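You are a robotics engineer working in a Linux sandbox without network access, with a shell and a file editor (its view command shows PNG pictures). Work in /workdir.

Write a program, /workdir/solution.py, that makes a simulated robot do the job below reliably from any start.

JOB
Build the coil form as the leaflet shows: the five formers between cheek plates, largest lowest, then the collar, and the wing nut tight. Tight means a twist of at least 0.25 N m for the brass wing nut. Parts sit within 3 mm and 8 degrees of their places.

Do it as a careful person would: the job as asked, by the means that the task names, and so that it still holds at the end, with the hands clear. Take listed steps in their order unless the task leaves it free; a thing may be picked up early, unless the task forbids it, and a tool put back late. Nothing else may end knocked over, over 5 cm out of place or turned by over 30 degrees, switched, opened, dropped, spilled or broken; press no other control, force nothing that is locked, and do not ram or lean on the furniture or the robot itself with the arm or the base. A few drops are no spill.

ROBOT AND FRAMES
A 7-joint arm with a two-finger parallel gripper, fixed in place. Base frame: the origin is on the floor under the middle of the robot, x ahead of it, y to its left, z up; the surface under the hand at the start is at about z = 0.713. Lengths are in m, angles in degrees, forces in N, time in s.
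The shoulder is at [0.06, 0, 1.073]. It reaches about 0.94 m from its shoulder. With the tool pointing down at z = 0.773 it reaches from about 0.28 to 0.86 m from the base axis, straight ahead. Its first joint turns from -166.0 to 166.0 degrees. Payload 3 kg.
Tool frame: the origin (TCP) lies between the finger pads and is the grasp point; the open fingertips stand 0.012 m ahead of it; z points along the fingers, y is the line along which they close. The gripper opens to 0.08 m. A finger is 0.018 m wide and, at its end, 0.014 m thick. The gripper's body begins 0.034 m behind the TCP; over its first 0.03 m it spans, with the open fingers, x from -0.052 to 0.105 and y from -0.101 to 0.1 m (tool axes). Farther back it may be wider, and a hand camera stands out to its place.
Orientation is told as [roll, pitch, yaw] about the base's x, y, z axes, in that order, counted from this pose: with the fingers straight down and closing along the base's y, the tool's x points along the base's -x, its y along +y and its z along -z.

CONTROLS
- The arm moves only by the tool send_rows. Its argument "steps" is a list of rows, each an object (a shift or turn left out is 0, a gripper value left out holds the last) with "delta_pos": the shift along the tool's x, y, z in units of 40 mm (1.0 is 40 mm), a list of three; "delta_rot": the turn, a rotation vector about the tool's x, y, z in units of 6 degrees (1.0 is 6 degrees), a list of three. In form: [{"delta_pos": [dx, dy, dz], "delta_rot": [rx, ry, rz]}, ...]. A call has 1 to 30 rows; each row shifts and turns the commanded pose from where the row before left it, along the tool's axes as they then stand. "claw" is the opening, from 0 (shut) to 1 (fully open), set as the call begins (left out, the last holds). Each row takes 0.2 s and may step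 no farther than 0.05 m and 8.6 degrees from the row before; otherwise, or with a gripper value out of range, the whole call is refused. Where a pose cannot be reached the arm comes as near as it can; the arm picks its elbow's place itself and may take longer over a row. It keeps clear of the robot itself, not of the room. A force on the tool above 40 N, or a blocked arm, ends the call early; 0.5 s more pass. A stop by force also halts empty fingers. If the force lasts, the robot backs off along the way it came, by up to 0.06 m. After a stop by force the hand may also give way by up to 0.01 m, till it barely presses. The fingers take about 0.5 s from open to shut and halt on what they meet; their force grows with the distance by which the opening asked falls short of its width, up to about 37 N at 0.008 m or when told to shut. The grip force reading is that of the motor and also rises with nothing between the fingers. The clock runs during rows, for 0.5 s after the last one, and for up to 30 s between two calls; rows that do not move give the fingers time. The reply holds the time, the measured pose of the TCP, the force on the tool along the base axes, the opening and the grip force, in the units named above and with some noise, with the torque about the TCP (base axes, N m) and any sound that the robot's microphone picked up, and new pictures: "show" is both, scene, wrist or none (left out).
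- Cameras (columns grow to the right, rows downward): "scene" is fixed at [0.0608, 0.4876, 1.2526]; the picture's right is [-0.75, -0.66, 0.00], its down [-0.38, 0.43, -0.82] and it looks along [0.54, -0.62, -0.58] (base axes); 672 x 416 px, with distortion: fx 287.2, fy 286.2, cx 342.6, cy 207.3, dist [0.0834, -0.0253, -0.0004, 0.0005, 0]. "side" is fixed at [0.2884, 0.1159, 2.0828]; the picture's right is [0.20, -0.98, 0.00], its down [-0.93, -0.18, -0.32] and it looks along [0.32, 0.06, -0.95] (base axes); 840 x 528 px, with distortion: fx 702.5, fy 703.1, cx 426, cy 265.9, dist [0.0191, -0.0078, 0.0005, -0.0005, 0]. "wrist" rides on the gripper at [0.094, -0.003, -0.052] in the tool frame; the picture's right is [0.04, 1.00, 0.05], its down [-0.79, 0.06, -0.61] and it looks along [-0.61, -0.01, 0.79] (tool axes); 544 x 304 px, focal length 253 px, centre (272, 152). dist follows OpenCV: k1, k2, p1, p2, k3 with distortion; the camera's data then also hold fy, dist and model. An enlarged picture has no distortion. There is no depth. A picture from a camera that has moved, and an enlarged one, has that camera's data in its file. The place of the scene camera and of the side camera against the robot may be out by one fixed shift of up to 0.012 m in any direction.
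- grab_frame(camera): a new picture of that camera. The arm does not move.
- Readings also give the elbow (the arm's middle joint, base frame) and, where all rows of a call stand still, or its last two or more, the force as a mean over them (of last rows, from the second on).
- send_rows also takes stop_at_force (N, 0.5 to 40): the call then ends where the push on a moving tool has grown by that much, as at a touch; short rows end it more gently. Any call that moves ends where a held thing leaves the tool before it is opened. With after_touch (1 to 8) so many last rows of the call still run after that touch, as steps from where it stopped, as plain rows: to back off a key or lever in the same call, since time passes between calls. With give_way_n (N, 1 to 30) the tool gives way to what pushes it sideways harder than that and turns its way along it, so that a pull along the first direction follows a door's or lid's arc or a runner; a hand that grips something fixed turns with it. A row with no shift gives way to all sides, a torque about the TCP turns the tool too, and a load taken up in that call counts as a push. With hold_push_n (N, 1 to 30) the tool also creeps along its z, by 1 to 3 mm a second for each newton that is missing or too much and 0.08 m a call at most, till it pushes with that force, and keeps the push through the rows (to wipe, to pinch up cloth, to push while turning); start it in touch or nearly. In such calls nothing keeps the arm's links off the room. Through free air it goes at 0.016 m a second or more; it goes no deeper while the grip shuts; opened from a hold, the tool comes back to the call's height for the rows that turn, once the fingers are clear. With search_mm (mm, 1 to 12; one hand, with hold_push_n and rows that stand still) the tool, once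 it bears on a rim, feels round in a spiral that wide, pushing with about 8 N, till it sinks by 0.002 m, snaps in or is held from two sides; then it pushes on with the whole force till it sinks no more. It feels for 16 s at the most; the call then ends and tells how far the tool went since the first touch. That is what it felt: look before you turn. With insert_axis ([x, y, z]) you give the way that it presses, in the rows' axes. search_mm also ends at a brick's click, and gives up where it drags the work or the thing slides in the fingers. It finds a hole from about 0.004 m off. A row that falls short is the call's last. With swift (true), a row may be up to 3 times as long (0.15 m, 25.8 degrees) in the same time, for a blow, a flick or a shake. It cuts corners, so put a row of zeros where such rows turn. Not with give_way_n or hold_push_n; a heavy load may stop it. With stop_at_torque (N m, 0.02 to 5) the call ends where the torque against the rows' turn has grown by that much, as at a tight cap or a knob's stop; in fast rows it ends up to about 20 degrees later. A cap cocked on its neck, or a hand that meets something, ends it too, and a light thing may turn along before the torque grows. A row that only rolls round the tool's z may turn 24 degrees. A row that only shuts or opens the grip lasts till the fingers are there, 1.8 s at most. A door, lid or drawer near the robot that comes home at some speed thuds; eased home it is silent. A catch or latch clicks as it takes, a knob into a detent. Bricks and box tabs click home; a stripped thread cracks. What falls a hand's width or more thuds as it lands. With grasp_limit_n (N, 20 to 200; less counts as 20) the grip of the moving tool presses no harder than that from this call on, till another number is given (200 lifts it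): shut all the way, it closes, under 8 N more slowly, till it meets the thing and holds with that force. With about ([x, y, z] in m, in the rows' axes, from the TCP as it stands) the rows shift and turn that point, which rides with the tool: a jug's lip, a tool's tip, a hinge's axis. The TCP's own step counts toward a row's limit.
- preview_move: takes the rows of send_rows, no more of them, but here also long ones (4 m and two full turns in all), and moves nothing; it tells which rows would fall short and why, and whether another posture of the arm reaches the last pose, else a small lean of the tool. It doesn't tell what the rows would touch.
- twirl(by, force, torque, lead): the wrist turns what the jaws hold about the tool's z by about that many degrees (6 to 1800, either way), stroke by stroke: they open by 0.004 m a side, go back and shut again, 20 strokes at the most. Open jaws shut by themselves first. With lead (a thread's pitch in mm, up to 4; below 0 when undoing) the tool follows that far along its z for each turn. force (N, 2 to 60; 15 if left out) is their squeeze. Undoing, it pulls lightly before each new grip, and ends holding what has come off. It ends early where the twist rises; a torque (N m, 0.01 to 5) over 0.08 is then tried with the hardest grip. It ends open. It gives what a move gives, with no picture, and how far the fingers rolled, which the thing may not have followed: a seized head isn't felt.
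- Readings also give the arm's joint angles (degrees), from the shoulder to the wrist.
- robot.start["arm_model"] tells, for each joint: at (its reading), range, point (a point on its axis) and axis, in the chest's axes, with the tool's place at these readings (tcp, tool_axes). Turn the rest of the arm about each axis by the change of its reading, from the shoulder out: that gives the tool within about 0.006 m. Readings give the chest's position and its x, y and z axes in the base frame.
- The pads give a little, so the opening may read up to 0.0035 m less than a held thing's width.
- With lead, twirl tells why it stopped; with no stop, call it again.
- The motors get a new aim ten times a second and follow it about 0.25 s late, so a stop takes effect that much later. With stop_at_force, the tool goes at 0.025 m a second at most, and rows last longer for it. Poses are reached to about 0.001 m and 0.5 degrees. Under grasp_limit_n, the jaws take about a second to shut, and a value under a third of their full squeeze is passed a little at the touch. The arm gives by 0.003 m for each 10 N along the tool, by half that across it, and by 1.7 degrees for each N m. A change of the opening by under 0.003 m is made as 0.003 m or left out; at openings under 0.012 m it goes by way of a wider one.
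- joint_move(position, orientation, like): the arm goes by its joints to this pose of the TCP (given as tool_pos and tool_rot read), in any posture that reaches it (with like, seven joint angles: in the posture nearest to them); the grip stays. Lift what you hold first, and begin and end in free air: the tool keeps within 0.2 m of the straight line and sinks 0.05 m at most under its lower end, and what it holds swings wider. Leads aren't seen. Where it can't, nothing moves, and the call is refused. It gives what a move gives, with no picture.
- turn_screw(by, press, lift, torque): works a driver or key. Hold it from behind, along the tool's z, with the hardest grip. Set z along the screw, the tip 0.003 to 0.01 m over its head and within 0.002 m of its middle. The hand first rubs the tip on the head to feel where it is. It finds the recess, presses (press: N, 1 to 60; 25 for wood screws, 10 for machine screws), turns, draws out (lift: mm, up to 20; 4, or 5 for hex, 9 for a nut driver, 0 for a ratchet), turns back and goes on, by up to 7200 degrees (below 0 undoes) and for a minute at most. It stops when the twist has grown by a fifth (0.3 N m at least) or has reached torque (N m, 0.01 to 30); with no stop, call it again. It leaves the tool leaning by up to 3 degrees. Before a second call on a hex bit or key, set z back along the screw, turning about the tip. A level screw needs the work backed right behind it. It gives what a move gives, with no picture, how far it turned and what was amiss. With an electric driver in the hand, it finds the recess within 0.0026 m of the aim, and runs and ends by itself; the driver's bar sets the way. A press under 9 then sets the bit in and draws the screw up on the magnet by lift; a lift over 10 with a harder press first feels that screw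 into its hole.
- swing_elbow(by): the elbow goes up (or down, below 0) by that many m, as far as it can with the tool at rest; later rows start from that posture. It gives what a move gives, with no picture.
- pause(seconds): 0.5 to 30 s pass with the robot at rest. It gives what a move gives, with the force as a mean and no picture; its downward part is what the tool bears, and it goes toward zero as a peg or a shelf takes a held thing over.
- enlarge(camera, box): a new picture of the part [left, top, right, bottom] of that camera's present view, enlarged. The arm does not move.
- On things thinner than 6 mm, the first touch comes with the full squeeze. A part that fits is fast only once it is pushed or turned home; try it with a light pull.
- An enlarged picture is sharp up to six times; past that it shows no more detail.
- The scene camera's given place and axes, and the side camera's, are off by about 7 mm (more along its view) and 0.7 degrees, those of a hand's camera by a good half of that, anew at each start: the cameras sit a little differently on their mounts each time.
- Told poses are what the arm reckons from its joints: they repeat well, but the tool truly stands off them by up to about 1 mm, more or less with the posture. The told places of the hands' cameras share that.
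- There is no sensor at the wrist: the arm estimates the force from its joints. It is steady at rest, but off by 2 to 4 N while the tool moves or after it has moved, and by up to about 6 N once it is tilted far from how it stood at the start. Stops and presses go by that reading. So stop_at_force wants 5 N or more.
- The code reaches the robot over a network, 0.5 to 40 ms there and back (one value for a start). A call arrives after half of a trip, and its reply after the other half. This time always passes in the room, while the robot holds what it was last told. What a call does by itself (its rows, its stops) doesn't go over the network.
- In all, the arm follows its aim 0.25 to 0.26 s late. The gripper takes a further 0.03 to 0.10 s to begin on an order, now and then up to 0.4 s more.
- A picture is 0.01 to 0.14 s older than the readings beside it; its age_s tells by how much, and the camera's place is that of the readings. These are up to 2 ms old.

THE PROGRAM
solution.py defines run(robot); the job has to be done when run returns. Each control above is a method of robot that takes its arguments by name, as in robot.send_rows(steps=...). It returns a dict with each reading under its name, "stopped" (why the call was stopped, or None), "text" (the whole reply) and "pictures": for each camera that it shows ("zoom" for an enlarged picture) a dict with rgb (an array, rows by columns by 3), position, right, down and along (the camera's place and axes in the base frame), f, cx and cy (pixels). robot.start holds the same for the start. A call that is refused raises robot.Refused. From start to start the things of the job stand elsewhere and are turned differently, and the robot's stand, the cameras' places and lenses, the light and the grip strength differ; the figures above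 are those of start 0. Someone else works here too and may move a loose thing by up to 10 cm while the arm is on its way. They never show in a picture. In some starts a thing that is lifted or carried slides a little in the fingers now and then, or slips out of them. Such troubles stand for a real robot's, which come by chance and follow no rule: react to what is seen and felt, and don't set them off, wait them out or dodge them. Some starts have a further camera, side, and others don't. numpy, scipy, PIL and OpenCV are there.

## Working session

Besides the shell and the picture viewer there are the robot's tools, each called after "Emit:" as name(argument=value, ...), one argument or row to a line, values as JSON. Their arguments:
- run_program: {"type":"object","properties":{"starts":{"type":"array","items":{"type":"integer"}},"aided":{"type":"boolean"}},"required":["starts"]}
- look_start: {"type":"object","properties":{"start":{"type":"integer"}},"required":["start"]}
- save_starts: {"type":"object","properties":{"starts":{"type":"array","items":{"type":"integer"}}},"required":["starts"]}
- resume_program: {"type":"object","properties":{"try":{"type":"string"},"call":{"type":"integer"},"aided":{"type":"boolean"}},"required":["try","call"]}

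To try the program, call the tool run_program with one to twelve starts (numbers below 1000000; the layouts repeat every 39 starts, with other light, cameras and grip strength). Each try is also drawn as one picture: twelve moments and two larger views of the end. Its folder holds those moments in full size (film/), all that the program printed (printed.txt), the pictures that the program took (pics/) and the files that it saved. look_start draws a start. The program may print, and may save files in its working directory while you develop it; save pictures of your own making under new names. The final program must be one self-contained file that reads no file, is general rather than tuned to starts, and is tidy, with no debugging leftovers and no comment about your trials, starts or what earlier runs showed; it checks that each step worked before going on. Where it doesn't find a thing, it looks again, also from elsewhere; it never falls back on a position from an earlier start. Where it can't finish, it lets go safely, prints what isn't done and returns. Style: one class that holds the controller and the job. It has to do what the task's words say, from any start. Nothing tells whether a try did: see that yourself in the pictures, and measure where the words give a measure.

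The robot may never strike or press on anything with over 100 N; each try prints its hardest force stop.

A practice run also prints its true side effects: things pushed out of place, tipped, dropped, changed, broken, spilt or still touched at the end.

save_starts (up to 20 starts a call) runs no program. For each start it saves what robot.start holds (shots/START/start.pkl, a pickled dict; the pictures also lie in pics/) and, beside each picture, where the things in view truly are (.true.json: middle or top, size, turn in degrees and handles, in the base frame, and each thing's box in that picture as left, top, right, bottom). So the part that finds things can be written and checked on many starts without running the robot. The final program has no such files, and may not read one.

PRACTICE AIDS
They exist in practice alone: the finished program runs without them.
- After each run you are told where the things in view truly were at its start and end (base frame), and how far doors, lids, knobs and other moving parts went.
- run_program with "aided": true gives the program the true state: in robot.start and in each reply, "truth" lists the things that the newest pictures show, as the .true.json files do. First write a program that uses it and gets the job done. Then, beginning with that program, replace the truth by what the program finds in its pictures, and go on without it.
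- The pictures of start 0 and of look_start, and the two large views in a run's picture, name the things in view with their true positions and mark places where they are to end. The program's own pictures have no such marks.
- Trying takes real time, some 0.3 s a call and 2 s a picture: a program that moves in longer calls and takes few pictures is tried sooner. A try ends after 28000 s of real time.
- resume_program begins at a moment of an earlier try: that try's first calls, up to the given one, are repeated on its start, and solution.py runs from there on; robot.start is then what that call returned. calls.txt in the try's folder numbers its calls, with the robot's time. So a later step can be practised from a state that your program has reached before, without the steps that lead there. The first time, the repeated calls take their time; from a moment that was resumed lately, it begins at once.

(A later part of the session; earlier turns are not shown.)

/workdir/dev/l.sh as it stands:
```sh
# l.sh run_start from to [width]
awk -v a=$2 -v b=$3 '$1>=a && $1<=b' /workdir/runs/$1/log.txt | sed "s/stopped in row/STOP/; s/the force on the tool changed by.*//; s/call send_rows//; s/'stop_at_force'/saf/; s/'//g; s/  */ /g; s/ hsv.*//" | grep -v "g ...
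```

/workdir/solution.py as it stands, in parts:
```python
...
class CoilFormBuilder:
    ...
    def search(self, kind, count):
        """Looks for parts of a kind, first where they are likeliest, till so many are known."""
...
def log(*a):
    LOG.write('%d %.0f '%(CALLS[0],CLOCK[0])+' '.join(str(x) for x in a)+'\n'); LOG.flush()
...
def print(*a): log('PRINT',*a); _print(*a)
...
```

```bash
cd /workdir && grep -n "TRUTH" runs/049_start364/log.txt | head -3 | sed 's/.*(\(.brass[^)]*\)).*/\1/' | cut -c1-200; grep -n "PRINT\|nutc\|grasp wing" runs/049_start364/log.txt | cut -c1-190 | head -40
```

```text
'brass', 662, 348, 734, 28.0, 65
'brass', 613, 192, 721, -178.0, 144
'brass', 613, 192, 721, -178.0, 144
33:121 107   nutc 8 6.3s ['[631.  229.7 723.8] y89.7 t90.0', '[632.1 228.8 716.9] y67.6 t92.8', '[670.3 170.3 718.3] y43.5 t93.8']
225:490 631  grasp wing nut [627.6 230.  723.8] y88.3 t90.0 tool [-0.6  2.1 14.3] y-73.0 t95.0 open 13.0 fall 0 [555.8   8.7  30.9 -57. ]
234:505 667 PRINT Trying again: the wing nut slipped.
240:524 690   nutc 8 6.4s ['[613.7 204.  717.6] y101.0 t91.6', '[612.2 197.4 722.7] y-169.8 t163.0', '[612.6 201.8 728.8] y-179.0 t124.0', '[588.9 208.4 723.8] y56.4 t90.0']
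246:540 700   nutc 8 6.4s ['[612.3 203.3 723.8] y86.9 t90.0', '[611.1 202.  728.8] y-175.4 t124.0', '[653.4 162.7 723.8] y75.1 t90.0', '[608.1 194.6 736.5] y-171.1 t180.0']
253:558 712   nutc 8 6.0s ['[611.5 203.1 723.8] y90.0 t90.0', '[613.  202.6 721.4] y157.2 t107.6', '[609.9 197.3 730.6] y-168.7 t168.8', '[651.9 163.4 723.8] y69.3 t90.0']
260:565 722 PRINT Trying again: the wing nut was not found.
263:578 725   nutc 8 6.4s ['[613.2 202.7 723.8] y86.1 t90.0', '[613.5 202.8 718.2] y147.3 t107.0', '[608.6 194.4 736.5] y-170.9 t180.0', '[629.4 207.  723.8] y84.1 t90.0']
270:596 737   nutc 8 6.1s ['[612.6 203.1 723.8] y86.1 t90.0', '[611.2 202.4 729. ] y179.2 t113.5', '[652.2 165.6 723.3] y80.9 t85.1', '[700.6 204.3 728.8] y73.9 t124.0']
277:614 749   nutc 8 6.3s ['[612.6 203.2 723.8] y86.2 t90.0', '[611.9 201.8 728.8] y-179.4 t124.0', '[587.2 207.6 723.8] y53.4 t90.0', '[630.  206.7 723.8] y82.6 t90.0']
284:621 759 PRINT Trying again: the wing nut was not found.
287:634 762   nutc 8 6.2s ['[613.  202.9 723.8] y86.8 t90.0', '[612.4 201.9 728.8] y-179.6 t124.0', '[700.9 204.5 728.8] y74.9 t124.0', '[608.6 194.5 736.5] y-171.0 t180.0']
294:652 774   nutc 8 6.1s ['[613.  203.2 723.8] y86.3 t90.0', '[612.4 201.7 728.8] y-179.1 t124.0', '[629.8 206.7 723.8] y84.3 t90.0', '[608.7 194.5 736.5] y-171.0 t180.0']
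301:670 786   nutc 8 5.7s ['[612.9 203.4 723.8] y86.1 t90.0', '[612.  202.5 728.4] y176.2 t113.3', '[651.6 163.9 723.8] y69.3 t90.0', '[586.4 208.4 723.8] y52.9 t90.0']
308:677 795 PRINT Trying again: the wing nut was not found.
311:690 798   nutc 8 6.1s ['[612.7 203.3 723.8] y86.1 t90.0', '[610.5 197.7 728.4] y-168.7 t169.0', '[612.1 201.9 728.8] y-179.5 t124.0', '[700.7 204.5 728.8] y74.5 t124.0']
318:708 810   nutc 8 6.2s ['[613.  203.1 723.8] y86.2 t90.0', '[613.6 203.4 717.2] y144.1 t103.4', '[607.9 197.6 736.5] y-159.3 t180.0', '[701.3 204.6 728.8] y75.1 t124.0']
325:726 822   nutc 8 6.1s ['[612.7 203.3 723.8] y86.3 t90.0', '[611.6 202.4 729. ] y179.2 t113.8', '[607.6 197.7 736.5] y-159.7 t180.0', '[687.1 185.1 728.8] y69.7 t124.0']
332:733 832 PRINT Trying again: the wing nut was not found.
335:746 835   nutc 8 5.7s ['[612.8 203.2 723.8] y86.0 t90.0', '[612.4 201.7 728.8] y-179.1 t124.0', '[607.8 197.7 736.5] y-160.2 t180.0', '[701.1 204.9 728.8] y76.5 t124.0']
342:764 848   nutc 8 5.6s ['[612.8 203.2 723.8] y86.1 t90.0', '[612.5 202.5 725.9] y175.7 t111.1', '[608.6 194.6 736.5] y-171.3 t180.0', '[701.2 205.6 728.8] y65.9 t124.0']
349:782 860   nutc 8 5.9s ['[612.5 203.1 723.8] y86.3 t90.0', '[612.7 202.9 722.9] y172.3 t112.0', '[700.6 204.6 728.8] y75.3 t124.0', '[651.6 163.4 723.8] y69.5 t90.0']
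356:789 869 PRINT Trying again: the wing nut was not found.
359:802 872   nutc 8 6.2s ['[612.7 203.1 723.8] y86.7 t90.0', '[609.3 198.  732.2] y-161.2 t162.6', '[611.3 201.8 728.8] y-175.4 t124.0', '[641.8 168.2 737.5] y77.0 t83.1']
366:820 884   nutc 8 5.9s ['[613.  203.2 723.8] y85.4 t90.0', '[611.9 201.9 728.8] y-177.5 t124.0', '[630.  207.  723.8] y83.3 t90.0', '[608.3 194.5 736.5] y-170.7 t180.0']
373:838 896   nutc 8 6.3s ['[612.8 202.9 723.8] y86.4 t90.0', '[612.2 201.7 728.8] y-179.6 t124.0', '[589.6 209.  720. ] y107.9 t78.4', '[631.4 206.4 723.8] y79.4 t90.0']
380:845 906 PRINT Trying again: the wing nut was not found.
383:858 910   nutc 8 6.3s ['[612.7 203.1 723.8] y86.0 t90.0', '[613.5 202.8 718. ] y152.0 t107.0', '[632.1 206.1 723.8] y77.6 t90.0', '[608.4 194.3 736.5] y-170.8 t180.0']
390:876 923   nutc 8 6.5s ['[612.6 203.  723.8] y86.9 t90.0', '[613.6 202.6 720.1] y171.1 t108.6', '[608.5 194.3 736.5] y-170.8 t180.0', '[630.2 206.5 723.8] y83.0 t90.0']
397:894 936   nutc 8 6.0s ['[610.9 205.4 723.8] y91.5 t90.0', '[612.3 202.  728.8] y-179.6 t124.0', '[630.7 206.9 723.8] y82.4 t90.0', '[652.6 163.2 723.8] y73.0 t90.0']
404:901 946 PRINT Trying again: the wing nut was not found.
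407:914 949   nutc 8 6.1s ['[612.8 202.8 723.8] y87.1 t90.0', '[704.1 211.4 728.8] y79.6 t124.0', '[612.1 201.7 728.8] y-179.3 t124.0', '[590.9 205.1 723.8] y58.9 t90.0']
414:932 962   nutc 8 6.4s ['[612.4 202.8 723.8] y86.5 t90.0', '[611.8 201.6 728.8] y-179.6 t124.0', '[584.  209.4 723.8] y52.8 t90.0', '[629.  206.3 723.8] y84.9 t90.0']
421:950 975   nutc 8 6.3s ['[612.5 203.  723.8] y86.6 t90.0', '[611.9 201.7 728.8] y-179.6 t124.0', '[629.5 206.6 723.8] y83.5 t90.0', '[700.9 204.4 728.8] y74.9 t124.0']
428:957 986 PRINT Trying again: the wing nut was not found.
431:970 989   nutc 8 6.2s ['[612.6 203.  723.8] y86.6 t90.0', '[612.  201.7 728.8] y-178.7 t124.0', '[608.3 194.4 736.5] y-170.3 t180.0', '[680.8 174.1 728.8] y55.9 t124.0']
438:988 1001   nutc 8 6.3s ['[612.7 203.  723.8] y86.5 t90.0', '[612.2 201.8 728.8] y-179.7 t124.0', '[587.8 207.3 723.8] y52.6 t90.0', '[681.  175.1 728.8] y58.0 t124.0']
445:1006 1013   nutc 8 5.9s ['[612.2 203.4 723.8] y86.6 t90.0', '[612.9 203.  720.6] y155.7 t104.8', '[607.9 194.5 736.5] y-171.0 t180.0', '[588.9 206.4 723.8] y53.1 t90.0']
452:1013 1023 PRINT Trying again: the wing nut was not found.
455:1026 1026   nutc 8 5.4s ['[612.7 202.9 723.8] y86.5 t90.0', '[613.4 202.8 717.3] y149.7 t106.2', '[587.8 206.9 723.8] y52.2 t90.0', '[682.7 177.4 728.8] y66.0 t124.0']
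```

```bash
cd /workdir && sh dev/l.sh 049_start364 486 566 170; ls runs/049_start364/ov | sed -n 95,125p | tr '\n' ' '; echo; sh dev/l.sh 049_start364 1140 1260 190
```

```text
487 629 survey [627.4 229.7] missing {}
488 629 fit 98 confirm wing 0.83 d [ 0.1 0.4 -0. ] [-0. 0. 2.] share 0.76
490 631 fit 99 confirm wing 0.82 d [ 0.1 -0.1 -0. ] [-0. 0. -0.6] share 0.59
490 631 grasp wing nut [627.6 230. 723.8] y88.3 t90.0 tool [-0.6 2.1 14.3] y-73.0 t95.0 open 13.0 fall 0 [555.8 8.7 30.9 -57. ]
492 640 {saf: 12} [628.1 243.8 769.4] F [1.0, -0.2, 0.3] Tz 0.17 w 0.056 q7 -66.3 
493 640 fit 100 confirm wing 0.78 d [ 0.2 -0.1 -0. ] [-0. -0. 1.2] share 1.00
494 643 {saf: 12} [627.5 243.7 743.9] F [-0.8, 0.1, 0.8] Tz 0.1 w 0.056 q7 -67.1 
500 650 {saf: 7.0} [628.3 244.5 727.8] F [1.5, -1.0, 3.4] Tz 0.16 w 0.056 q7 -67.0 
501 651 {claw: 0.0} [628.9 244.9 728.4] F [1.0, 0.7, 0.3] Tz 0.12 w 0.0407 q7 -67.1 STOP 3: the force on the tool passed its limit at 40 N (the readings are from after th
502 653 {saf: 12} [628.7 244.9 753.1] F [-1.1, 0.4, -2.2] Tz -0.15 w 0.0407 q7 -66.9 
504 664 {saf: 10} [667.1 347.5 749.4] F [0.8, -1.7, -0.7] Tz 0.11 w 0.0407 q7 17.7 
505 667 {saf: 6} [667.2 347.4 727.9] F [-0.4, -2.0, 3.3] Tz 0.06 w 0.0169 q7 17.6 
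505 667 PRINT Trying again: the wing nut slipped.
507 668 {claw: 0.0} [667.3 347.4 727.9] F [-0.2, -1.8, 3.2] Tz 0.06 w 0.0169 q7 17.6 
508 670 ADD 12 wing nut real 701 cpu 43
510 680 {saf: 10} [628.3 244.1 747.4] F [-0.3, -0.2, 0.7] Tz 0.19 w 0.0169 q7 -66.3 
511 683 {saf: 6} [628.6 244.4 728.2] F [0.0, -0.2, 2.2] Tz 0.09 w 0.0169 q7 -66.2 
524 690 nutc 8 6.4s [[613.7 204. 717.6] y101.0 t91.6, [612.2 197.4 722.7] y-169.8 t163.0, [612.6 201.8 728.8] y-179.0 t124.0, [588.9 208.4 723.8] y56.4 t90.0]
525 690 fit 101 sift wing 0.58 d [-0.1 -0.1 0. ] [-0. -0. 0.] share 1.00
525 690 survey [627.8 229.9] missing {}
528 698 fit 102 confirm wing 0.57 d [-0.3 -1. -0. ] [ 0. -0. -0.5] share 1.00
528 698 survey [613.6 203.9] missing {}
529 698 fit 103 confirm wing 0.53 d [-0.1 -0. -0. ] [ 0. -0. 1.3] share 1.00
540 700 nutc 8 6.4s [[612.3 203.3 723.8] y86.9 t90.0, [611.1 202. 728.8] y-175.4 t124.0, [653.4 162.7 723.8] y75.1 t90.0, [608.1 194.6 736.5] y-171.1 t180.0]
541 700 fit 104 sift wing 0.59 d [-0. -0.3 0. ] [ 0. -0. 0.5] share 1.00
541 700 survey [613.3 202.9] missing {}
544 708 fit 105 confirm wing 0.60 d [-0. 0. 0.] [0. 0. 0.1] share 1.00
544 708 survey [612.3 203.1] missing {}
545 708 fit 106 confirm wing 0.60 d [ 0.1 -0. -0. ] [0. 0. 0.2] share 1.00
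547 710 fit 107 confirm wing 0.50 d [ 0.8 1.5 -7.1] [0. 0. 5.3] share 0.81
558 712 nutc 8 6.0s [[611.5 203.1 723.8] y90.0 t90.0, [613. 202.6 721.4] y157.2 t107.6, [609.9 197.3 730.6] y-168.7 t168.8, [651.9 163.4 723.8] y69.3 t90.0]
559 712 fit 108 sift wing 0.60 d [ 1.1 -0.2 0. ] [ 0. -0. -2.4] share 1.00
559 712 survey [612.3 203.1] missing {}
562 720 fit 109 confirm wing 0.60 d [ 0. -0.1 0. ] [ 0. -0. 0.4] share 1.00
562 720 survey [612.5 202.9] missing {}
563 720 fit 110 confirm wing 0.61 d [0.1 0. 0. ] [ 0. -0. -0.3] share 1.00
565 722 fit 111 confirm wing 0.51 d [ 0.4 1.3 -7.4] [ 0. -0. 6.4] share 0.83
565 722 PRINT Trying again: the wing nut was not found.
077_confirm_wing.jpg 078_confirm_white.jpg 079_confirm_white.jpg 080_confirm_white.jpg 081_check_arbor_arbor.jpg 082.pkl 082_measure_grip_white.jpg 083.pkl 083_measure_grip_white.jpg 084_accept_white.jpg 085_confirm_cheek.jpg 086_confirm_cheek.jpg 087_confirm_cheek.jpg 088_check_arbor_arbor.jpg 089.pkl 089_measure_grip_cheek.jpg 090.pkl 090_measure_grip_cheek.jpg 091_accept_cheek.jpg 092_confirm_collar.jpg 093_confirm_collar.jpg 094_confirm_collar.jpg 095_check_arbor_arbor.jpg 096.pkl 096_measure_grip_collar.jpg 097_accept_collar.jpg 098_confirm_wing.jpg 099_confirm_wing.jpg 100_confirm_wing.jpg 101.pkl 101_sift_wing.jpg 
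1142 1105 fit 233 confirm wing 0.60 d [-0.2 0. -0. ] [ 0. -0. 0.5] share 1.00
1142 1105 survey [612.6 203. ] missing {}
1143 1105 fit 234 confirm wing 0.59 d [-0.1 0. 0. ] [ 0. -0. 0.2] share 1.00
1145 1107 fit 235 confirm wing 0.53 d [ 0.8 1.8 -6.6] [-0. 0. 4.2] share 0.81
1156 1109 nutc 8 5.8s [[612.2 197.9 724.8] y170.5 t141.2, [612.9 203.1 723.8] y86.2 t90.0, [587. 207.9 723.8] y54.2 t90.0, [608.6 194.5 736.5] y-170.8 t180.0]
1157 1109 fit 236 sift wing 0.83 d [-1.3 -0.8 3. ] [ 4. -0.8 1.8] share 1.00
1157 1109 survey [612.3 203. ] missing {}
1159 1117 survey [610.9 197. ] missing {}
1160 1117 fit 237 confirm wing 0.83 d [-0.2 -0. -0. ] [ 0. 0. -0.] share 1.00
1162 1118 fit 238 confirm wing 0.84 d [ 0.2 -0.4 0. ] [-0. -0. 0.3] share 1.00
1162 1118 grasp wing nut [610.9 196.6 727.7] y172.4 t144.6 tool [ 0.1 -0.1 13.9] y81.8 t46.7 open 13.0 fall 0 [ 518.9 32.6 21.6 -103. ]
1164 1129 {saf: 12} [614.4 190.1 762. ] F [0.3, 0.3, -0.4] Tz 0.1 w 0.056 q7 -101.3 
1165 1129 fit 239 confirm wing 0.64 d [-0.9 3.7 0. ] [-0. 0. -0.7] share 1.00
1166 1131 {saf: 12} [613.1 193.9 735.5] F [-1.4, -1.1, -0.4] Tz 0.11 w 0.056 q7 -101.8 
1169 1135 {saf: 7.0} [614. 193.4 729. ] F [-0.8, -1.2, 0.7] Tz 0.02 w 0.056 q7 -102.0 STOP 5: 
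1169 1135 PRINT Trying again: the fingers landed on something beside the wing nut.
1171 1137 ADD 12 wing nut real 1305 cpu 289
1173 1141 survey [610.1 200.3] missing {}
1174 1141 fit 240 confirm wing 0.82 d [ 0.7 -3.1 -0. ] [0. 0. 0.3] share 1.00
1176 1143 fit 241 confirm wing 0.82 d [-0.8 -0.2 2.6] [-0. -0. 0.1] share 1.00
1176 1143 grasp wing nut [609.9 197. 730.3] y172.2 t144.6 tool [ 0.4 1.3 13.6] y81.8 t15.1 open 13.0 fall 0 [557.7 35.3 43.9 -39. ]
1178 1153 {saf: 12} [613.2 187.4 764.3] F [2.1, -0.5, 0.3] Tz 0.11 w 0.056 q7 -51.6 
1179 1153 fit 242 confirm wing 0.75 d [ 1. -0.3 -0. ] [ 0. 0. -1.] share 1.00
1180 1155 {saf: 12} [613.9 187.2 736.6] F [1.5, -0.2, 0.1] Tz 0.11 w 0.056 q7 -50.3 
1183 1159 {saf: 7.0} [614.5 188.9 730. ] F [1.1, 0.3, 0.8] Tz 0.08 w 0.056 q7 -49.9 STOP 6: 
1183 1159 PRINT Trying again: the fingers landed on something beside the wing nut.
1185 1162 ADD 12 wing nut real 1320 cpu 289
1187 1165 survey [610.9 196.8] missing {}
1188 1165 fit 243 confirm wing 0.82 d [-0.9 0. -0. ] [0. 0. 1.] share 1.00
1190 1167 fit 244 confirm wing 0.81 d [-0.1 0.5 0. ] [-0. -0. 0.4] share 1.00
1190 1167 drag 6.12 [610. 197.3 730.3] y172.6 t144.6 to [625.1 155. 730.3] y172.6 t144.6 tool [ 0.8 14.5 -12.6] y2.2 t41.6 0.004 8.9s
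1192 1187 {saf: 12} [606.3 191.7 792.4] F [0.5, 1.3, 0.5] Tz 0.31 w 0.0049 q7 -166.0 
1193 1187 fit 245 confirm wing 0.80 d [ 0.3 -0.1 -1. ] [-0. 0. 0.8] share 0.99
1194 1190 {saf: 12} [606.2 192.3 764.7] F [1.0, 0.1, -0.7] Tz 0.13 w 0.0049 q7 -166.8 
1197 1194 {saf: 7.0} [606.8 191.3 747.4] F [-0.4, 0.2, 4.9] Tz 0.08 w 0.0047 q7 -167.8 STOP 8: 
1198 1197 {saf: 25} [621.9 149.8 744.5] F [-0.9, 1.7, -0.5] Tz 0.13 w 0.004 q7 -170.2 
1210 1205 nutc 8 5.6s [[620.5 170.1 723.8] y77.2 t90.0, [626.3 170.9 708.3] y91.1 t86.4, [623.2 171.6 717. ] y20.7 t111.8, [657.4 184.3 723.8] y63.6 t90.0]
1211 1205 fit 246 sift wing 0.86 d [ 3.2 0. -8.7] [ 0. -0. -1.] share 0.94
1211 1205 survey [610.3 197.2] missing {}
1213 1212 survey [623.7 170.1] missing {}
1214 1212 fit 247 confirm wing 0.82 d [-0.1 0.3 -0. ] [ 0. -0. 1.3] share 0.97
1216 1214 fit 248 confirm wing 0.82 d [ 0.2 -0.4 -0. ] [-0. 0. -0.4] share 0.57
1216 1214 drag 6.69 [623.8 169.9 715. ] y77.2 t90.0 to [613.2 175.6 715. ] y7.2 t90.0 tool [-0.7 23.4 9.2] y107.0 t92.6 0.004 2.9s
1218 1228 {saf: 12} [619.8 180.5 782.6] F [1.5, 1.0, 0.1] Tz 0.16 w 0.0049 q7 -166.7 
1219 1228 fit 249 confirm wing 0.73 d [-1.3 1. -0. ] [-0. -0. -0.8] share 0.98
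1220 1231 {saf: 12} [618.3 181.3 755.8] F [1.0, 0.1, -1.5] Tz 0.26 w 0.0049 q7 -166.3 
1222 1234 {saf: 7.0} [618.8 180.6 737.7] F [-2.1, 0.3, 6.6] Tz 0.15 w 0.0049 q7 -166.8 STOP 8: 
1223 1240 {saf: 25} [620.4 183.3 734.7] F [0.8, 0.4, 0.3] Tz 0.14 w 0.004 q7 -119.4 
1236 1247 nutc 8 5.5s [[621.9 163. 713.6] y52.3 t90.6, [622. 163.1 713. ] y54.1 t90.3, [618.6 162.3 723.8] y55.6 t90.0, [622.6 163.7 712.9] y16.4 t97.2]
1237 1247 fit 250 sift wing 0.82 d [ 0.1 0.1 -0. ] [ 0. -0. 0.2] share 0.98
1237 1247 survey [622.5 171. ] missing {}
1240 1255 survey [621.9 163.1] missing {}
1241 1255 fit 251 confirm wing 0.82 d [-0.1 -0.1 -0. ] [0. 0. 0.2] share 0.98
1243 1256 fit 252 confirm wing 0.83 d [ 0.5 -0.5 0. ] [-0. -0. -0.3] share 0.98
1243 1256 grasp wing nut [622.3 162.5 713.6] y52.4 t90.6 tool [-0.4 2.1 14.3] y-80.6 t94.4 open 13.0 fall 0 [542.6 6.5 29.8 -33. ]
1245 1266 {saf: 12} [629. 173.8 760.5] F [-1.3, 0.5, -1.3] Tz 0.21 w 0.0558 q7 -48.0 
1246 1266 fit 253 confirm wing 0.81 d [-1. 0.7 2.4] [-0. 0. 0.2] share 1.00
1247 1268 {saf: 12} [628.4 174.6 736.2] F [-1.0, 0.2, -0.5] Tz 0.26 w 0.0558 q7 -48.2 
1250 1273 {saf: 7.0} [629.2 174.9 719.7] F [-1.7, -1.3, 4.5] Tz 0.18 w 0.056 q7 -48.8 
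1251 1274 {claw: 0.0} [629.6 175.8 719.7] F [-1.4, -0.6, 3.8] Tz -0.02 w 0.0418 q7 -48.2 
1252 1276 {saf: 12} [629. 175.6 743.6] F [1.5, 0.4, -1.1] Tz -0.1 w 0.0418 q7 -48.7 
1255 1287 {saf: 10} [665.3 347.4 750.1] F [1.5, -0.7, 0.9] Tz 0.13 w 0.0418 q7 20.2 
1256 1290 {saf: 6} [666.2 347.2 728.9] F [0.2, -0.6, 2.5] Tz 0.08 w 0.0416 q7 20.1 
```

```bash
cd /workdir && sh dev/l.sh 049_start382 478 505 200; grep -h "claw': 0.0" runs/04[69]_*/log.txt | awk '{for(i=1;i<=NF;i++) if($i=="w" && $(i+1)>0.0385 && $(i+1)<0.049) print}' | grep -c . ; sed -n 485,495p runs/049_start382/calls.txt | cut -c1-200
```

```text
478 608 {saf: 8} [450.4 474.5 837.7] F [-0.6, -1.2, 0.0] Tz 0.01 w 0.029 q7 -0.8 
481 610 fit 99 accept collar 0.94 d [-0.1 -0.4 -0. ] [-0. 0. -5.2] share 1.00
481 610 ADD 12 wing nut real 668 cpu 43
483 613 survey [574.6 211.2] missing {}
484 613 fit 100 confirm wing 0.76 d [-1.3 0.1 -0. ] [ 0. -0. 0.6] share 1.00
486 615 fit 101 confirm wing 0.75 d [-0.9 -0.4 3. ] [ 0. 0. -0.3] share 1.00
486 615 grasp wing nut [572.4 210.9 718.5] y-115.2 t89.8 tool [-0.6 3.3 13.5] y100.1 t102.2 open 13.0 fall 0 [473.2 47.5 10.1 -85. ]
488 624 {saf: 12} [566.4 199. 768.4] F [-1.0, -1.9, 0.5] Tz -0.07 w 0.0539 q7 -69.1 
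489 624 fit 102 confirm wing 0.76 d [-0.1 0.1 0.7] [ 0. 0. -0.5] share 1.00
490 627 {saf: 12} [566.1 198.5 741.5] F [-1.7, -1.3, 0.3] Tz 0.02 w 0.0539 q7 -70.7 
492 630 {saf: 7.0} [566.7 199.1 724.9] F [-2.4, -1.1, 5.1] Tz -0.06 w 0.0542 q7 -71.4 
493 631 {claw: 0.0} [567.2 200.4 725.6] F [-0.4, -0.3, 0.5] Tz 0.01 w 0.0403 q7 -70.6 STOP 1: the force on the tool passed its limit at 58 N (the readings are from after the stop); the commanded pose 
494 634 {saf: 12} [566.6 200.3 749.5] F [-1.5, -0.8, -1.6] Tz -0.08 w 0.0403 q7 -69.3 
496 646 {saf: 10} [623. 280.4 748.5] F [-3.6, -1.9, 3.1] Tz -0.44 w 0.0403 q7 37.0 
497 649 {saf: 6} [623.3 280.2 728.8] F [-4.5, -0.4, 5.0] Tz -0.36 w 0.0403 q7 36.1 
64
485 615.2 s send_rows
486 615.3 s enlarge
487 618.8 s send_rows
488 624.1 s send_rows
489 624.2 s enlarge
490 627.0 s send_rows
491 628.0 s send_rows
492 630.3 s send_rows
493 631.1 s send_rows
494 633.7 s send_rows
495 640.0 s send_rows
```

```bash
cd /workdir && cat > dev/spike.py <<'E'
import glob,re,sys
for f in sorted(glob.glob('runs/0*/log.txt')):
    if int(f[5:8])<21: continue
    L=open(f).read().split('\n')
    for i,l in enumerate(L):
        m=re.search(r'grasp ([a-z ]+) \[([^\]]*)\] y\S+ t(\S+) tool \[([^\]]*)\] y(\S+) t(\S+)',l)
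        if not m: continue
        for j in range(i+1,min(i+9,len(L))):
            if 'PRINT' in L[j]: break
            if "'claw': 0.0" in L[j]:
                lim=re.search(r'limit at (\d+)',L[j])
                if lim or (m[1]=='wing nut' and float(m[3])>45):
                    p=L[j-1]; g=lambda s:re.search(r'\} \[([^\]]*)\] F \[([^\]]*)\].* w (\S+)',s)
                    a,b=g(p),g(L[j])
                    if a: print(f[5:17],m[1][:6],'t',m[3],'tooly',m[5],'tt',m[6],'dz %.1f'%(float(a[1].split()[2])-float(m[2].split()[2])),'Fz',a[2].split(',')[2],'stop' if 'stopped' in p else '-','w',b[3],'Fz2',b[2].split(',')[2],lim[1]+' N row '+re.search(r'row (\d)',L[j])[1] if lim else '')
                break
E
python dev/spike.py | cut -c1-130; grep -l "grasp_limit" runs/*/solution.py 2>/dev/null | head -3; ls runs/049_start382
```

```text
021_start200 wing n t 90.7 tooly 78.6 tt 101.3 dz 5.6 Fz  -1.4 - w 0.0406 Fz2  0.2 
021_start208 wing n t 90.0 tooly -73.0 tt 140.0 dz 5.3 Fz  4.7 - w 0.0 Fz2  3.0 
021_start208 wing n t 90.3 tooly 102.8 tt 101.7 dz 3.4 Fz  4.3 - w 0.0418 Fz2  3.8 
021_start214 wing n t 89.7 tooly 101.0 tt 102.3 dz 5.5 Fz  1.7 stop w 0.0414 Fz2  1.0 
024_start259 wing n t 89.4 tooly 77.6 tt 102.6 dz 4.0 Fz  3.5 stop w 0.0437 Fz2  2.8 
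024_start265 wing n t 89.7 tooly 100.4 tt 102.3 dz 7.0 Fz  0.9 stop w 0.04 Fz2  0.5 
024_start266 wing n t 89.0 tooly 79.1 tt 103.0 dz 4.4 Fz  1.1 stop w 0.0456 Fz2  0.6 
032_start268 wing n t 90.2 tooly 106.2 tt 101.8 dz 5.7 Fz  4.3 - w 0.0422 Fz2  5.1 
046_start316 wing n t 90.5 tooly 92.6 tt 101.5 dz 5.6 Fz  -1.1 stop w 0.0445 Fz2  -1.5 40 N row 2
046_start317 wing n t 90.6 tooly 78.6 tt 101.4 dz 7.9 Fz  -0.2 stop w 0.0403 Fz2  -0.7 
046_start321 wing n t 90.8 tooly 101.7 tt 101.2 dz 5.9 Fz  1.7 stop w 0.0418 Fz2  -0.4 
046_start324 wing n t 90.1 tooly 78.9 tt 101.9 dz 5.8 Fz  3.3 - w 0.0414 Fz2  1.8 40 N row 2
046_start325 wing n t 90.0 tooly -73.0 tt 95.0 dz 4.1 Fz  5.0 - w 0.0406 Fz2  4.6 
046_start325 wing n t 91.1 tooly 80.0 tt 100.9 dz 4.7 Fz  5.9 - w 0.0416 Fz2  5.8 
046_start331 wing n t 91.2 tooly 101.5 tt 100.8 dz 4.5 Fz  3.0 - w 0.0415 Fz2  3.4 
046_start337 wing n t 90.4 tooly 100.7 tt 101.6 dz 5.8 Fz  1.4 stop w 0.044 Fz2  1.1 
046_start343 wing n t 89.6 tooly 98.8 tt 102.4 dz 6.0 Fz  3.7 - w 0.04 Fz2  4.0 
046_start344 wing n t 124.0 tooly 90.0 tt 31.0 dz 0.2 Fz  4.2 - w 0.0463 Fz2  4.0 
046_start344 wing n t 124.0 tooly 90.0 tt 51.0 dz -1.8 Fz  4.7 - w 0.0463 Fz2  3.6 
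046_start344 wing n t 90.0 tooly 73.0 tt 102.0 dz 4.4 Fz  2.3 stop w 0.0445 Fz2  1.6 
046_start346 wing n t 90.0 tooly 107.0 tt 102.0 dz 4.3 Fz  2.9 - w 0.0428 Fz2  2.1 
046_start346 wing n t 87.8 tooly 91.9 tt 104.2 dz 3.4 Fz  1.3 stop w 0.0444 Fz2  0.7 
046_start346 wing n t 125.2 tooly 91.1 tt 66.8 dz 0.5 Fz  -0.6 stop w 0.0444 Fz2  -1.1 
046_start346 wing n t 90.0 tooly 73.0 tt 102.0 dz 3.5 Fz  -0.6 - w 0.0424 Fz2  1.3 
047_start321 wing n t 90.5 tooly -86.3 tt 114.5 dz 6.7 Fz  -0.1 stop w 0.0424 Fz2  0.8 
047_start321 wing n t 90.0 tooly 107.0 tt 102.0 dz 5.7 Fz  -0.5 stop w 0.0408 Fz2  -0.5 
048_start316 wing n t 90.3 tooly 94.8 tt 101.7 dz 5.6 Fz  -0.4 stop w 0.0445 Fz2  -1.4 
049_start355 wing n t 89.4 tooly 78.0 tt 102.6 dz 5.2 Fz  3.5 - w 0.0444 Fz2  2.9 
049_start356 wing n t 90.8 tooly 79.1 tt 101.2 dz 6.8 Fz  1.1 stop w 0.0405 Fz2  0.8 
049_start360 wing n t 89.9 tooly 78.7 tt 102.1 dz 4.9 Fz  0.6 - w 0.042 Fz2  1.9 
049_start363 wing n t 91.4 tooly 79.6 tt 100.6 dz 3.5 Fz  2.0 - w 0.0412 Fz2  3.2 
049_start364 wing n t 90.0 tooly -73.0 tt 95.0 dz 4.0 Fz  3.4 - w 0.0407 Fz2  0.3 40 N row 3
049_start364 wing n t 90.6 tooly -80.6 tt 94.4 dz 6.1 Fz  4.5 - w 0.0418 Fz2  3.8 
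049_start364 wing n t 90.0 tooly 97.3 tt 102.0 dz 7.5 Fz  1.6 stop w 0.0421 Fz2  0.9 
049_start366 wing n t 89.2 tooly 90.0 tt 102.8 dz 5.0 Fz  2.3 stop w 0.0407 Fz2  2.1 
049_start370 wing n t 89.8 tooly 100.8 tt 102.2 dz 4.9 Fz  3.8 - w 0.0416 Fz2  5.8 
049_start376 wing n t 89.8 tooly 77.8 tt 102.2 dz 4.4 Fz  2.3 - w 0.0435 Fz2  3.5 
049_start382 wing n t 89.8 tooly 100.1 tt 102.2 dz 6.4 Fz  5.1 - w 0.0403 Fz2  0.5 58 N row 1
049_start383 wing n t 90.0 tooly 73.0 tt 102.0 dz 7.6 Fz  1.8 stop w 0.0174 Fz2  13.1 
049_start385 wing n t 90.6 tooly 108.0 tt 101.4 dz 4.5 Fz  4.8 - w 0.0427 Fz2  3.2 
calls.txt
film
film.png
log.txt
ov
pics
printed.txt
solution.py
```

```bash
cd /workdir && cat > solution.py <<'E'
def run(robot):
    print(robot.start["tool_pos"], robot.start["wrist_force"])
    r = robot.send_rows(steps=[{}]*3, claw=0.0)
    print(r["stopped"], r["grip_width"], r["finger_force"], r["wrist_force"], r["time_s"])
    raise SystemExit("test")
E
```

```text
(no output)
```

Emit:
resume_program(
  try="049_start382",
  call=492,
  aided=true,
)

```text
start 382: the program crashed; ended at 631 s after 1 calls; force stops 1, the hardest at 58 N; side effects: form board b is still touched; form nut is still touched; picture: runs/050_start382/film.png
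truly, at the start (base frame, m): former arbor middle [0.449, 0.472, 0.771], turned 131.0 degrees; brown cheek plate middle [0.11, 0.672, 0.722], turned 162.0 degrees; red coil former middle [0.743, 0.258, 0.718], turned -6.0 degrees; brown cheek plate middle [0.17, 0.608, 0.722], turned 140.0 degrees; yellow coil former middle [0.58, 0.253, 0.718], turned -110.0 degrees; brown cheek plate middle [0.216, 0.546, 0.722], turned -40.0 degrees; green coil former middle [0.622, 0.41, 0.718], turned 137.0 degrees; brown cheek plate middle [0.218, 0.763, 0.722], turned 119.0 degrees; blue coil former middle [0.628, 0.167, 0.718], turned -19.0 degrees; brown cheek plate middle [0.265, 0.695, 0.722], turned 108.0 degrees; white coil former middle [0.527, 0.327, 0.718], turned -45.0 degrees; brown cheek plate middle [0.326, 0.634, 0.722], turned 128.0 degrees; clamp collar middle [0.485, 0.241, 0.716], turned -121.0 degrees; brass wing nut middle [0.566, 0.203, 0.72], turned -26.0 degrees; cheek board middle [0.217, 0.653, 0.711], turned -51.0 degrees
truly, at the end (base frame, m): former arbor middle [0.449, 0.472, 0.771], turned 131.0 degrees; brown cheek plate middle [0.449, 0.472, 0.785], turned 131.0 degrees; red coil former middle [0.449, 0.472, 0.741], turned 131.0 degrees; brown cheek plate middle [0.45, 0.472, 0.767], turned 131.0 degrees; yellow coil former middle [0.449, 0.472, 0.759], turned -49.0 degrees; brown cheek plate middle [0.449, 0.472, 0.802], turned -49.0 degrees; green coil former middle [0.45, 0.472, 0.776], turned 131.0 degrees; brown cheek plate middle [0.449, 0.472, 0.75], turned -49.0 degrees; blue coil former middle [0.449, 0.472, 0.793], turned -49.0 degrees; brown cheek plate middle [0.449, 0.472, 0.732], turned -48.0 degrees; white coil former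 middle [0.449, 0.472, 0.811], turned -48.0 degrees; brown cheek plate middle [0.449, 0.472, 0.82], turned 132.0 degrees; clamp collar middle [0.449, 0.472, 0.827], turned -110.0 degrees; brass wing nut middle [0.568, 0.202, 0.72], turned -26.0 degrees; former board middle [0.618, 0.267, 0.707], turned -47.0 degrees; brass thumb nut middle [0.537, 0.234, 0.385], turned -50.0 degrees
[0.5665, 0.1991, 0.7251] [-2.4, -1.1, 5.1]
stopped in row 1: the force on the tool passed its limit at 58 N (the readings are from after the stop); the commanded pose is now the measured one 0.0403 20.9 [-0.4, -0.3, 0.5] 631.1
test
```

```bash
cd /workdir && cat > solution.py <<'E'
def run(robot):
    r = robot.send_rows(steps=[{}]*3, claw=0.0, grasp_limit_n=60)
    print(r["stopped"], r["grip_width"], r["finger_force"], r["wrist_force"], r["time_s"])
    r = robot.send_rows(steps=[{}]*3, claw=0.0)
    print(r["stopped"], r["grip_width"], r["finger_force"], r["wrist_force"], r["time_s"])
    raise SystemExit("test")
E
```

```text
(no output)
```

Emit:
resume_program(
  try="049_start382",
  call=492,
)

```text
start 382: the program crashed; ended at 632 s after 2 calls; force stops 1, the hardest at 58 N; side effects: form board b is still touched; form nut is still touched; picture: runs/051_start382/film.png
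truly, at the start (base frame, m): former arbor middle [0.449, 0.472, 0.771], turned 131.0 degrees; brown cheek plate middle [0.11, 0.672, 0.722], turned 162.0 degrees; red coil former middle [0.743, 0.258, 0.718], turned -6.0 degrees; brown cheek plate middle [0.17, 0.608, 0.722], turned 140.0 degrees; yellow coil former middle [0.58, 0.253, 0.718], turned -110.0 degrees; brown cheek plate middle [0.216, 0.546, 0.722], turned -40.0 degrees; green coil former middle [0.622, 0.41, 0.718], turned 137.0 degrees; brown cheek plate middle [0.218, 0.763, 0.722], turned 119.0 degrees; blue coil former middle [0.628, 0.167, 0.718], turned -19.0 degrees; brown cheek plate middle [0.265, 0.695, 0.722], turned 108.0 degrees; white coil former middle [0.527, 0.327, 0.718], turned -45.0 degrees; brown cheek plate middle [0.326, 0.634, 0.722], turned 128.0 degrees; clamp collar middle [0.485, 0.241, 0.716], turned -121.0 degrees; brass wing nut middle [0.566, 0.203, 0.72], turned -26.0 degrees; cheek board middle [0.217, 0.653, 0.711], turned -51.0 degrees
truly, at the end (base frame, m): former arbor middle [0.449, 0.472, 0.771], turned 131.0 degrees; brown cheek plate middle [0.449, 0.472, 0.785], turned 131.0 degrees; brown cheek plate middle [0.45, 0.472, 0.767], turned 131.0 degrees; brown cheek plate middle [0.449, 0.472, 0.802], turned -49.0 degrees; brown cheek plate middle [0.449, 0.472, 0.75], turned -49.0 degrees; brown cheek plate middle [0.449, 0.472, 0.732], turned -48.0 degrees; brown cheek plate middle [0.449, 0.472, 0.82], turned 132.0 degrees; clamp collar middle [0.449, 0.472, 0.827], turned -110.0 degrees; brass wing nut middle [0.568, 0.202, 0.719], turned -26.0 degrees; former board middle [0.618, 0.267, 0.707], turned -47.0 degrees; brass thumb nut middle [0.537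, 0.234, 0.385], turned -50.0 degrees; front shield middle [0.493, 0.323, 0.394], turned -50.0 degrees; vane board middle [0.613, 0.34, 0.379], turned -50.0 degrees; coil form leaflet middle [0.717, 0.617, 0.826], turned -50.0 degrees
stopped in row 1: the force on the tool passed its limit at 58 N (the readings are from after the stop); the commanded pose is now the measured one 0.0403 20.9 [-0.4, -0.3, 0.5] 631.1
None 0.0403 21.0 [-1.5, -0.4, 0.2] 632.3
test
```

```bash
cd /workdir && cat > solution.py <<'E'
def run(robot):
    r = robot.send_rows(steps=[{"delta_pos":[0,0,-0.001/0.04]},{}])
    print(r["stopped"], r["tool_pos"], r["wrist_force"], r["time_s"])
    r = robot.send_rows(steps=[{}]*3, claw=0.0)
    print(r["stopped"], r["tool_pos"], r["grip_width"], r["finger_force"], r["wrist_force"], r["time_s"])
    r = robot.send_rows(steps=[{}]*3, claw=0.0)
    print(r["stopped"], r["grip_width"], r["finger_force"], r["wrist_force"], r["time_s"])
    raise SystemExit("test")
E
```

```text
(no output)
```

Emit:
resume_program(
  try="049_start382",
  call=492,
)

```text
start 382: the program crashed; ended at 633 s after 3 calls; force stops 1, the hardest at 63 N; side effects: form board b is still touched; form nut is still touched; picture: runs/052_start382/film.png
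truly, at the start (base frame, m): former arbor middle [0.449, 0.472, 0.771], turned 131.0 degrees; brown cheek plate middle [0.11, 0.672, 0.722], turned 162.0 degrees; red coil former middle [0.743, 0.258, 0.718], turned -6.0 degrees; brown cheek plate middle [0.17, 0.608, 0.722], turned 140.0 degrees; yellow coil former middle [0.58, 0.253, 0.718], turned -110.0 degrees; brown cheek plate middle [0.216, 0.546, 0.722], turned -40.0 degrees; green coil former middle [0.622, 0.41, 0.718], turned 137.0 degrees; brown cheek plate middle [0.218, 0.763, 0.722], turned 119.0 degrees; blue coil former middle [0.628, 0.167, 0.718], turned -19.0 degrees; brown cheek plate middle [0.265, 0.695, 0.722], turned 108.0 degrees; white coil former middle [0.527, 0.327, 0.718], turned -45.0 degrees; brown cheek plate middle [0.326, 0.634, 0.722], turned 128.0 degrees; clamp collar middle [0.485, 0.241, 0.716], turned -121.0 degrees; brass wing nut middle [0.566, 0.203, 0.72], turned -26.0 degrees; cheek board middle [0.217, 0.653, 0.711], turned -51.0 degrees
truly, at the end (base frame, m): former arbor middle [0.449, 0.472, 0.771], turned 131.0 degrees; brown cheek plate middle [0.449, 0.472, 0.785], turned 131.0 degrees; brown cheek plate middle [0.45, 0.472, 0.767], turned 131.0 degrees; brown cheek plate middle [0.449, 0.472, 0.802], turned -49.0 degrees; brown cheek plate middle [0.449, 0.472, 0.75], turned -49.0 degrees; brown cheek plate middle [0.449, 0.472, 0.732], turned -48.0 degrees; brown cheek plate middle [0.449, 0.472, 0.82], turned 132.0 degrees; clamp collar middle [0.449, 0.472, 0.827], turned -110.0 degrees; brass wing nut middle [0.568, 0.201, 0.719], turned -26.0 degrees; former board middle [0.618, 0.267, 0.707], turned -47.0 degrees; brass thumb nut middle [0.537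, 0.234, 0.385], turned -50.0 degrees; front shield middle [0.493, 0.323, 0.394], turned -50.0 degrees; vane board middle [0.613, 0.34, 0.379], turned -50.0 degrees; coil form leaflet middle [0.717, 0.617, 0.826], turned -50.0 degrees
None [0.5664, 0.1988, 0.7252] [-1.5, -0.3, 4.1] 631.2
stopped in row 3: the force on the tool passed its limit at 63 N (the readings are from after the stop); the commanded pose is now the measured one [0.5666, 0.1978, 0.725] 0.0403 20.8 [-1.7, -1.4, 1.6] 632.3
None 0.0403 20.8 [-1.7, -1.1, 0.9] 633.4
test
```

```bash
cd /workdir && ls runs | tail -4 && diff -r src /tmp/src_pre049 && echo same; cat > solution.py <<'E'
def run(robot):
    r = robot.send_rows(steps=[{"delta_pos":[0,0,-0.003/0.04]},{}])
    print(r["stopped"], r["tool_pos"], r["wrist_force"], r["time_s"])
    r = robot.send_rows(steps=[{}]*3, claw=0.0)
    print(r["stopped"], r["tool_pos"], r["grip_width"], r["finger_force"], r["wrist_force"], r["time_s"])
    r = robot.send_rows(steps=[{}]*3, claw=0.0)
    print(r["stopped"], r["grip_width"], r["finger_force"], r["wrist_force"], r["time_s"])
    raise SystemExit("test")
E
```

```text
049_start385
050_start382
051_start382
052_start382
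same
```

Emit:
resume_program(
  try="049_start382",
  call=492,
)

```text
start 382: the program crashed; ended at 634 s after 3 calls; force stops 0; side effects: form nut is still touched; picture: runs/053_start382/film.png
truly, at the start (base frame, m): former arbor middle [0.449, 0.472, 0.771], turned 131.0 degrees; brown cheek plate middle [0.11, 0.672, 0.722], turned 162.0 degrees; red coil former middle [0.743, 0.258, 0.718], turned -6.0 degrees; brown cheek plate middle [0.17, 0.608, 0.722], turned 140.0 degrees; yellow coil former middle [0.58, 0.253, 0.718], turned -110.0 degrees; brown cheek plate middle [0.216, 0.546, 0.722], turned -40.0 degrees; green coil former middle [0.622, 0.41, 0.718], turned 137.0 degrees; brown cheek plate middle [0.218, 0.763, 0.722], turned 119.0 degrees; blue coil former middle [0.628, 0.167, 0.718], turned -19.0 degrees; brown cheek plate middle [0.265, 0.695, 0.722], turned 108.0 degrees; white coil former middle [0.527, 0.327, 0.718], turned -45.0 degrees; brown cheek plate middle [0.326, 0.634, 0.722], turned 128.0 degrees; clamp collar middle [0.485, 0.241, 0.716], turned -121.0 degrees; brass wing nut middle [0.566, 0.203, 0.72], turned -26.0 degrees; cheek board middle [0.217, 0.653, 0.711], turned -51.0 degrees
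truly, at the end (base frame, m): former arbor middle [0.449, 0.472, 0.771], turned 131.0 degrees; brown cheek plate middle [0.449, 0.472, 0.785], turned 131.0 degrees; brown cheek plate middle [0.45, 0.472, 0.767], turned 131.0 degrees; brown cheek plate middle [0.449, 0.472, 0.802], turned -49.0 degrees; brown cheek plate middle [0.449, 0.472, 0.75], turned -49.0 degrees; brown cheek plate middle [0.449, 0.472, 0.732], turned -48.0 degrees; brown cheek plate middle [0.449, 0.472, 0.82], turned 132.0 degrees; clamp collar middle [0.449, 0.472, 0.827], turned -110.0 degrees; brass wing nut middle [0.568, 0.202, 0.719], turned -26.0 degrees; former board middle [0.618, 0.267, 0.707], turned -47.0 degrees; brass thumb nut middle [0.537, 0.234, 0.385], turned -50.0 degrees; front shield middle [0.493, 0.323, 0.394], turned -50.0 degrees; vane board middle [0.613, 0.34, 0.379], turned -50.0 degrees; coil form leaflet middle [0.717, 0.617, 0.826], turned -50.0 degrees
None [0.566, 0.1985, 0.7263] [-1.7, 0.0, 0.1] 631.2
None [0.566, 0.1985, 0.7263] 0.0403 21.0 [-1.6, 0.1, -0.1] 632.5
None 0.0403 21.1 [-1.6, 0.2, -0.1] 633.6
test
```

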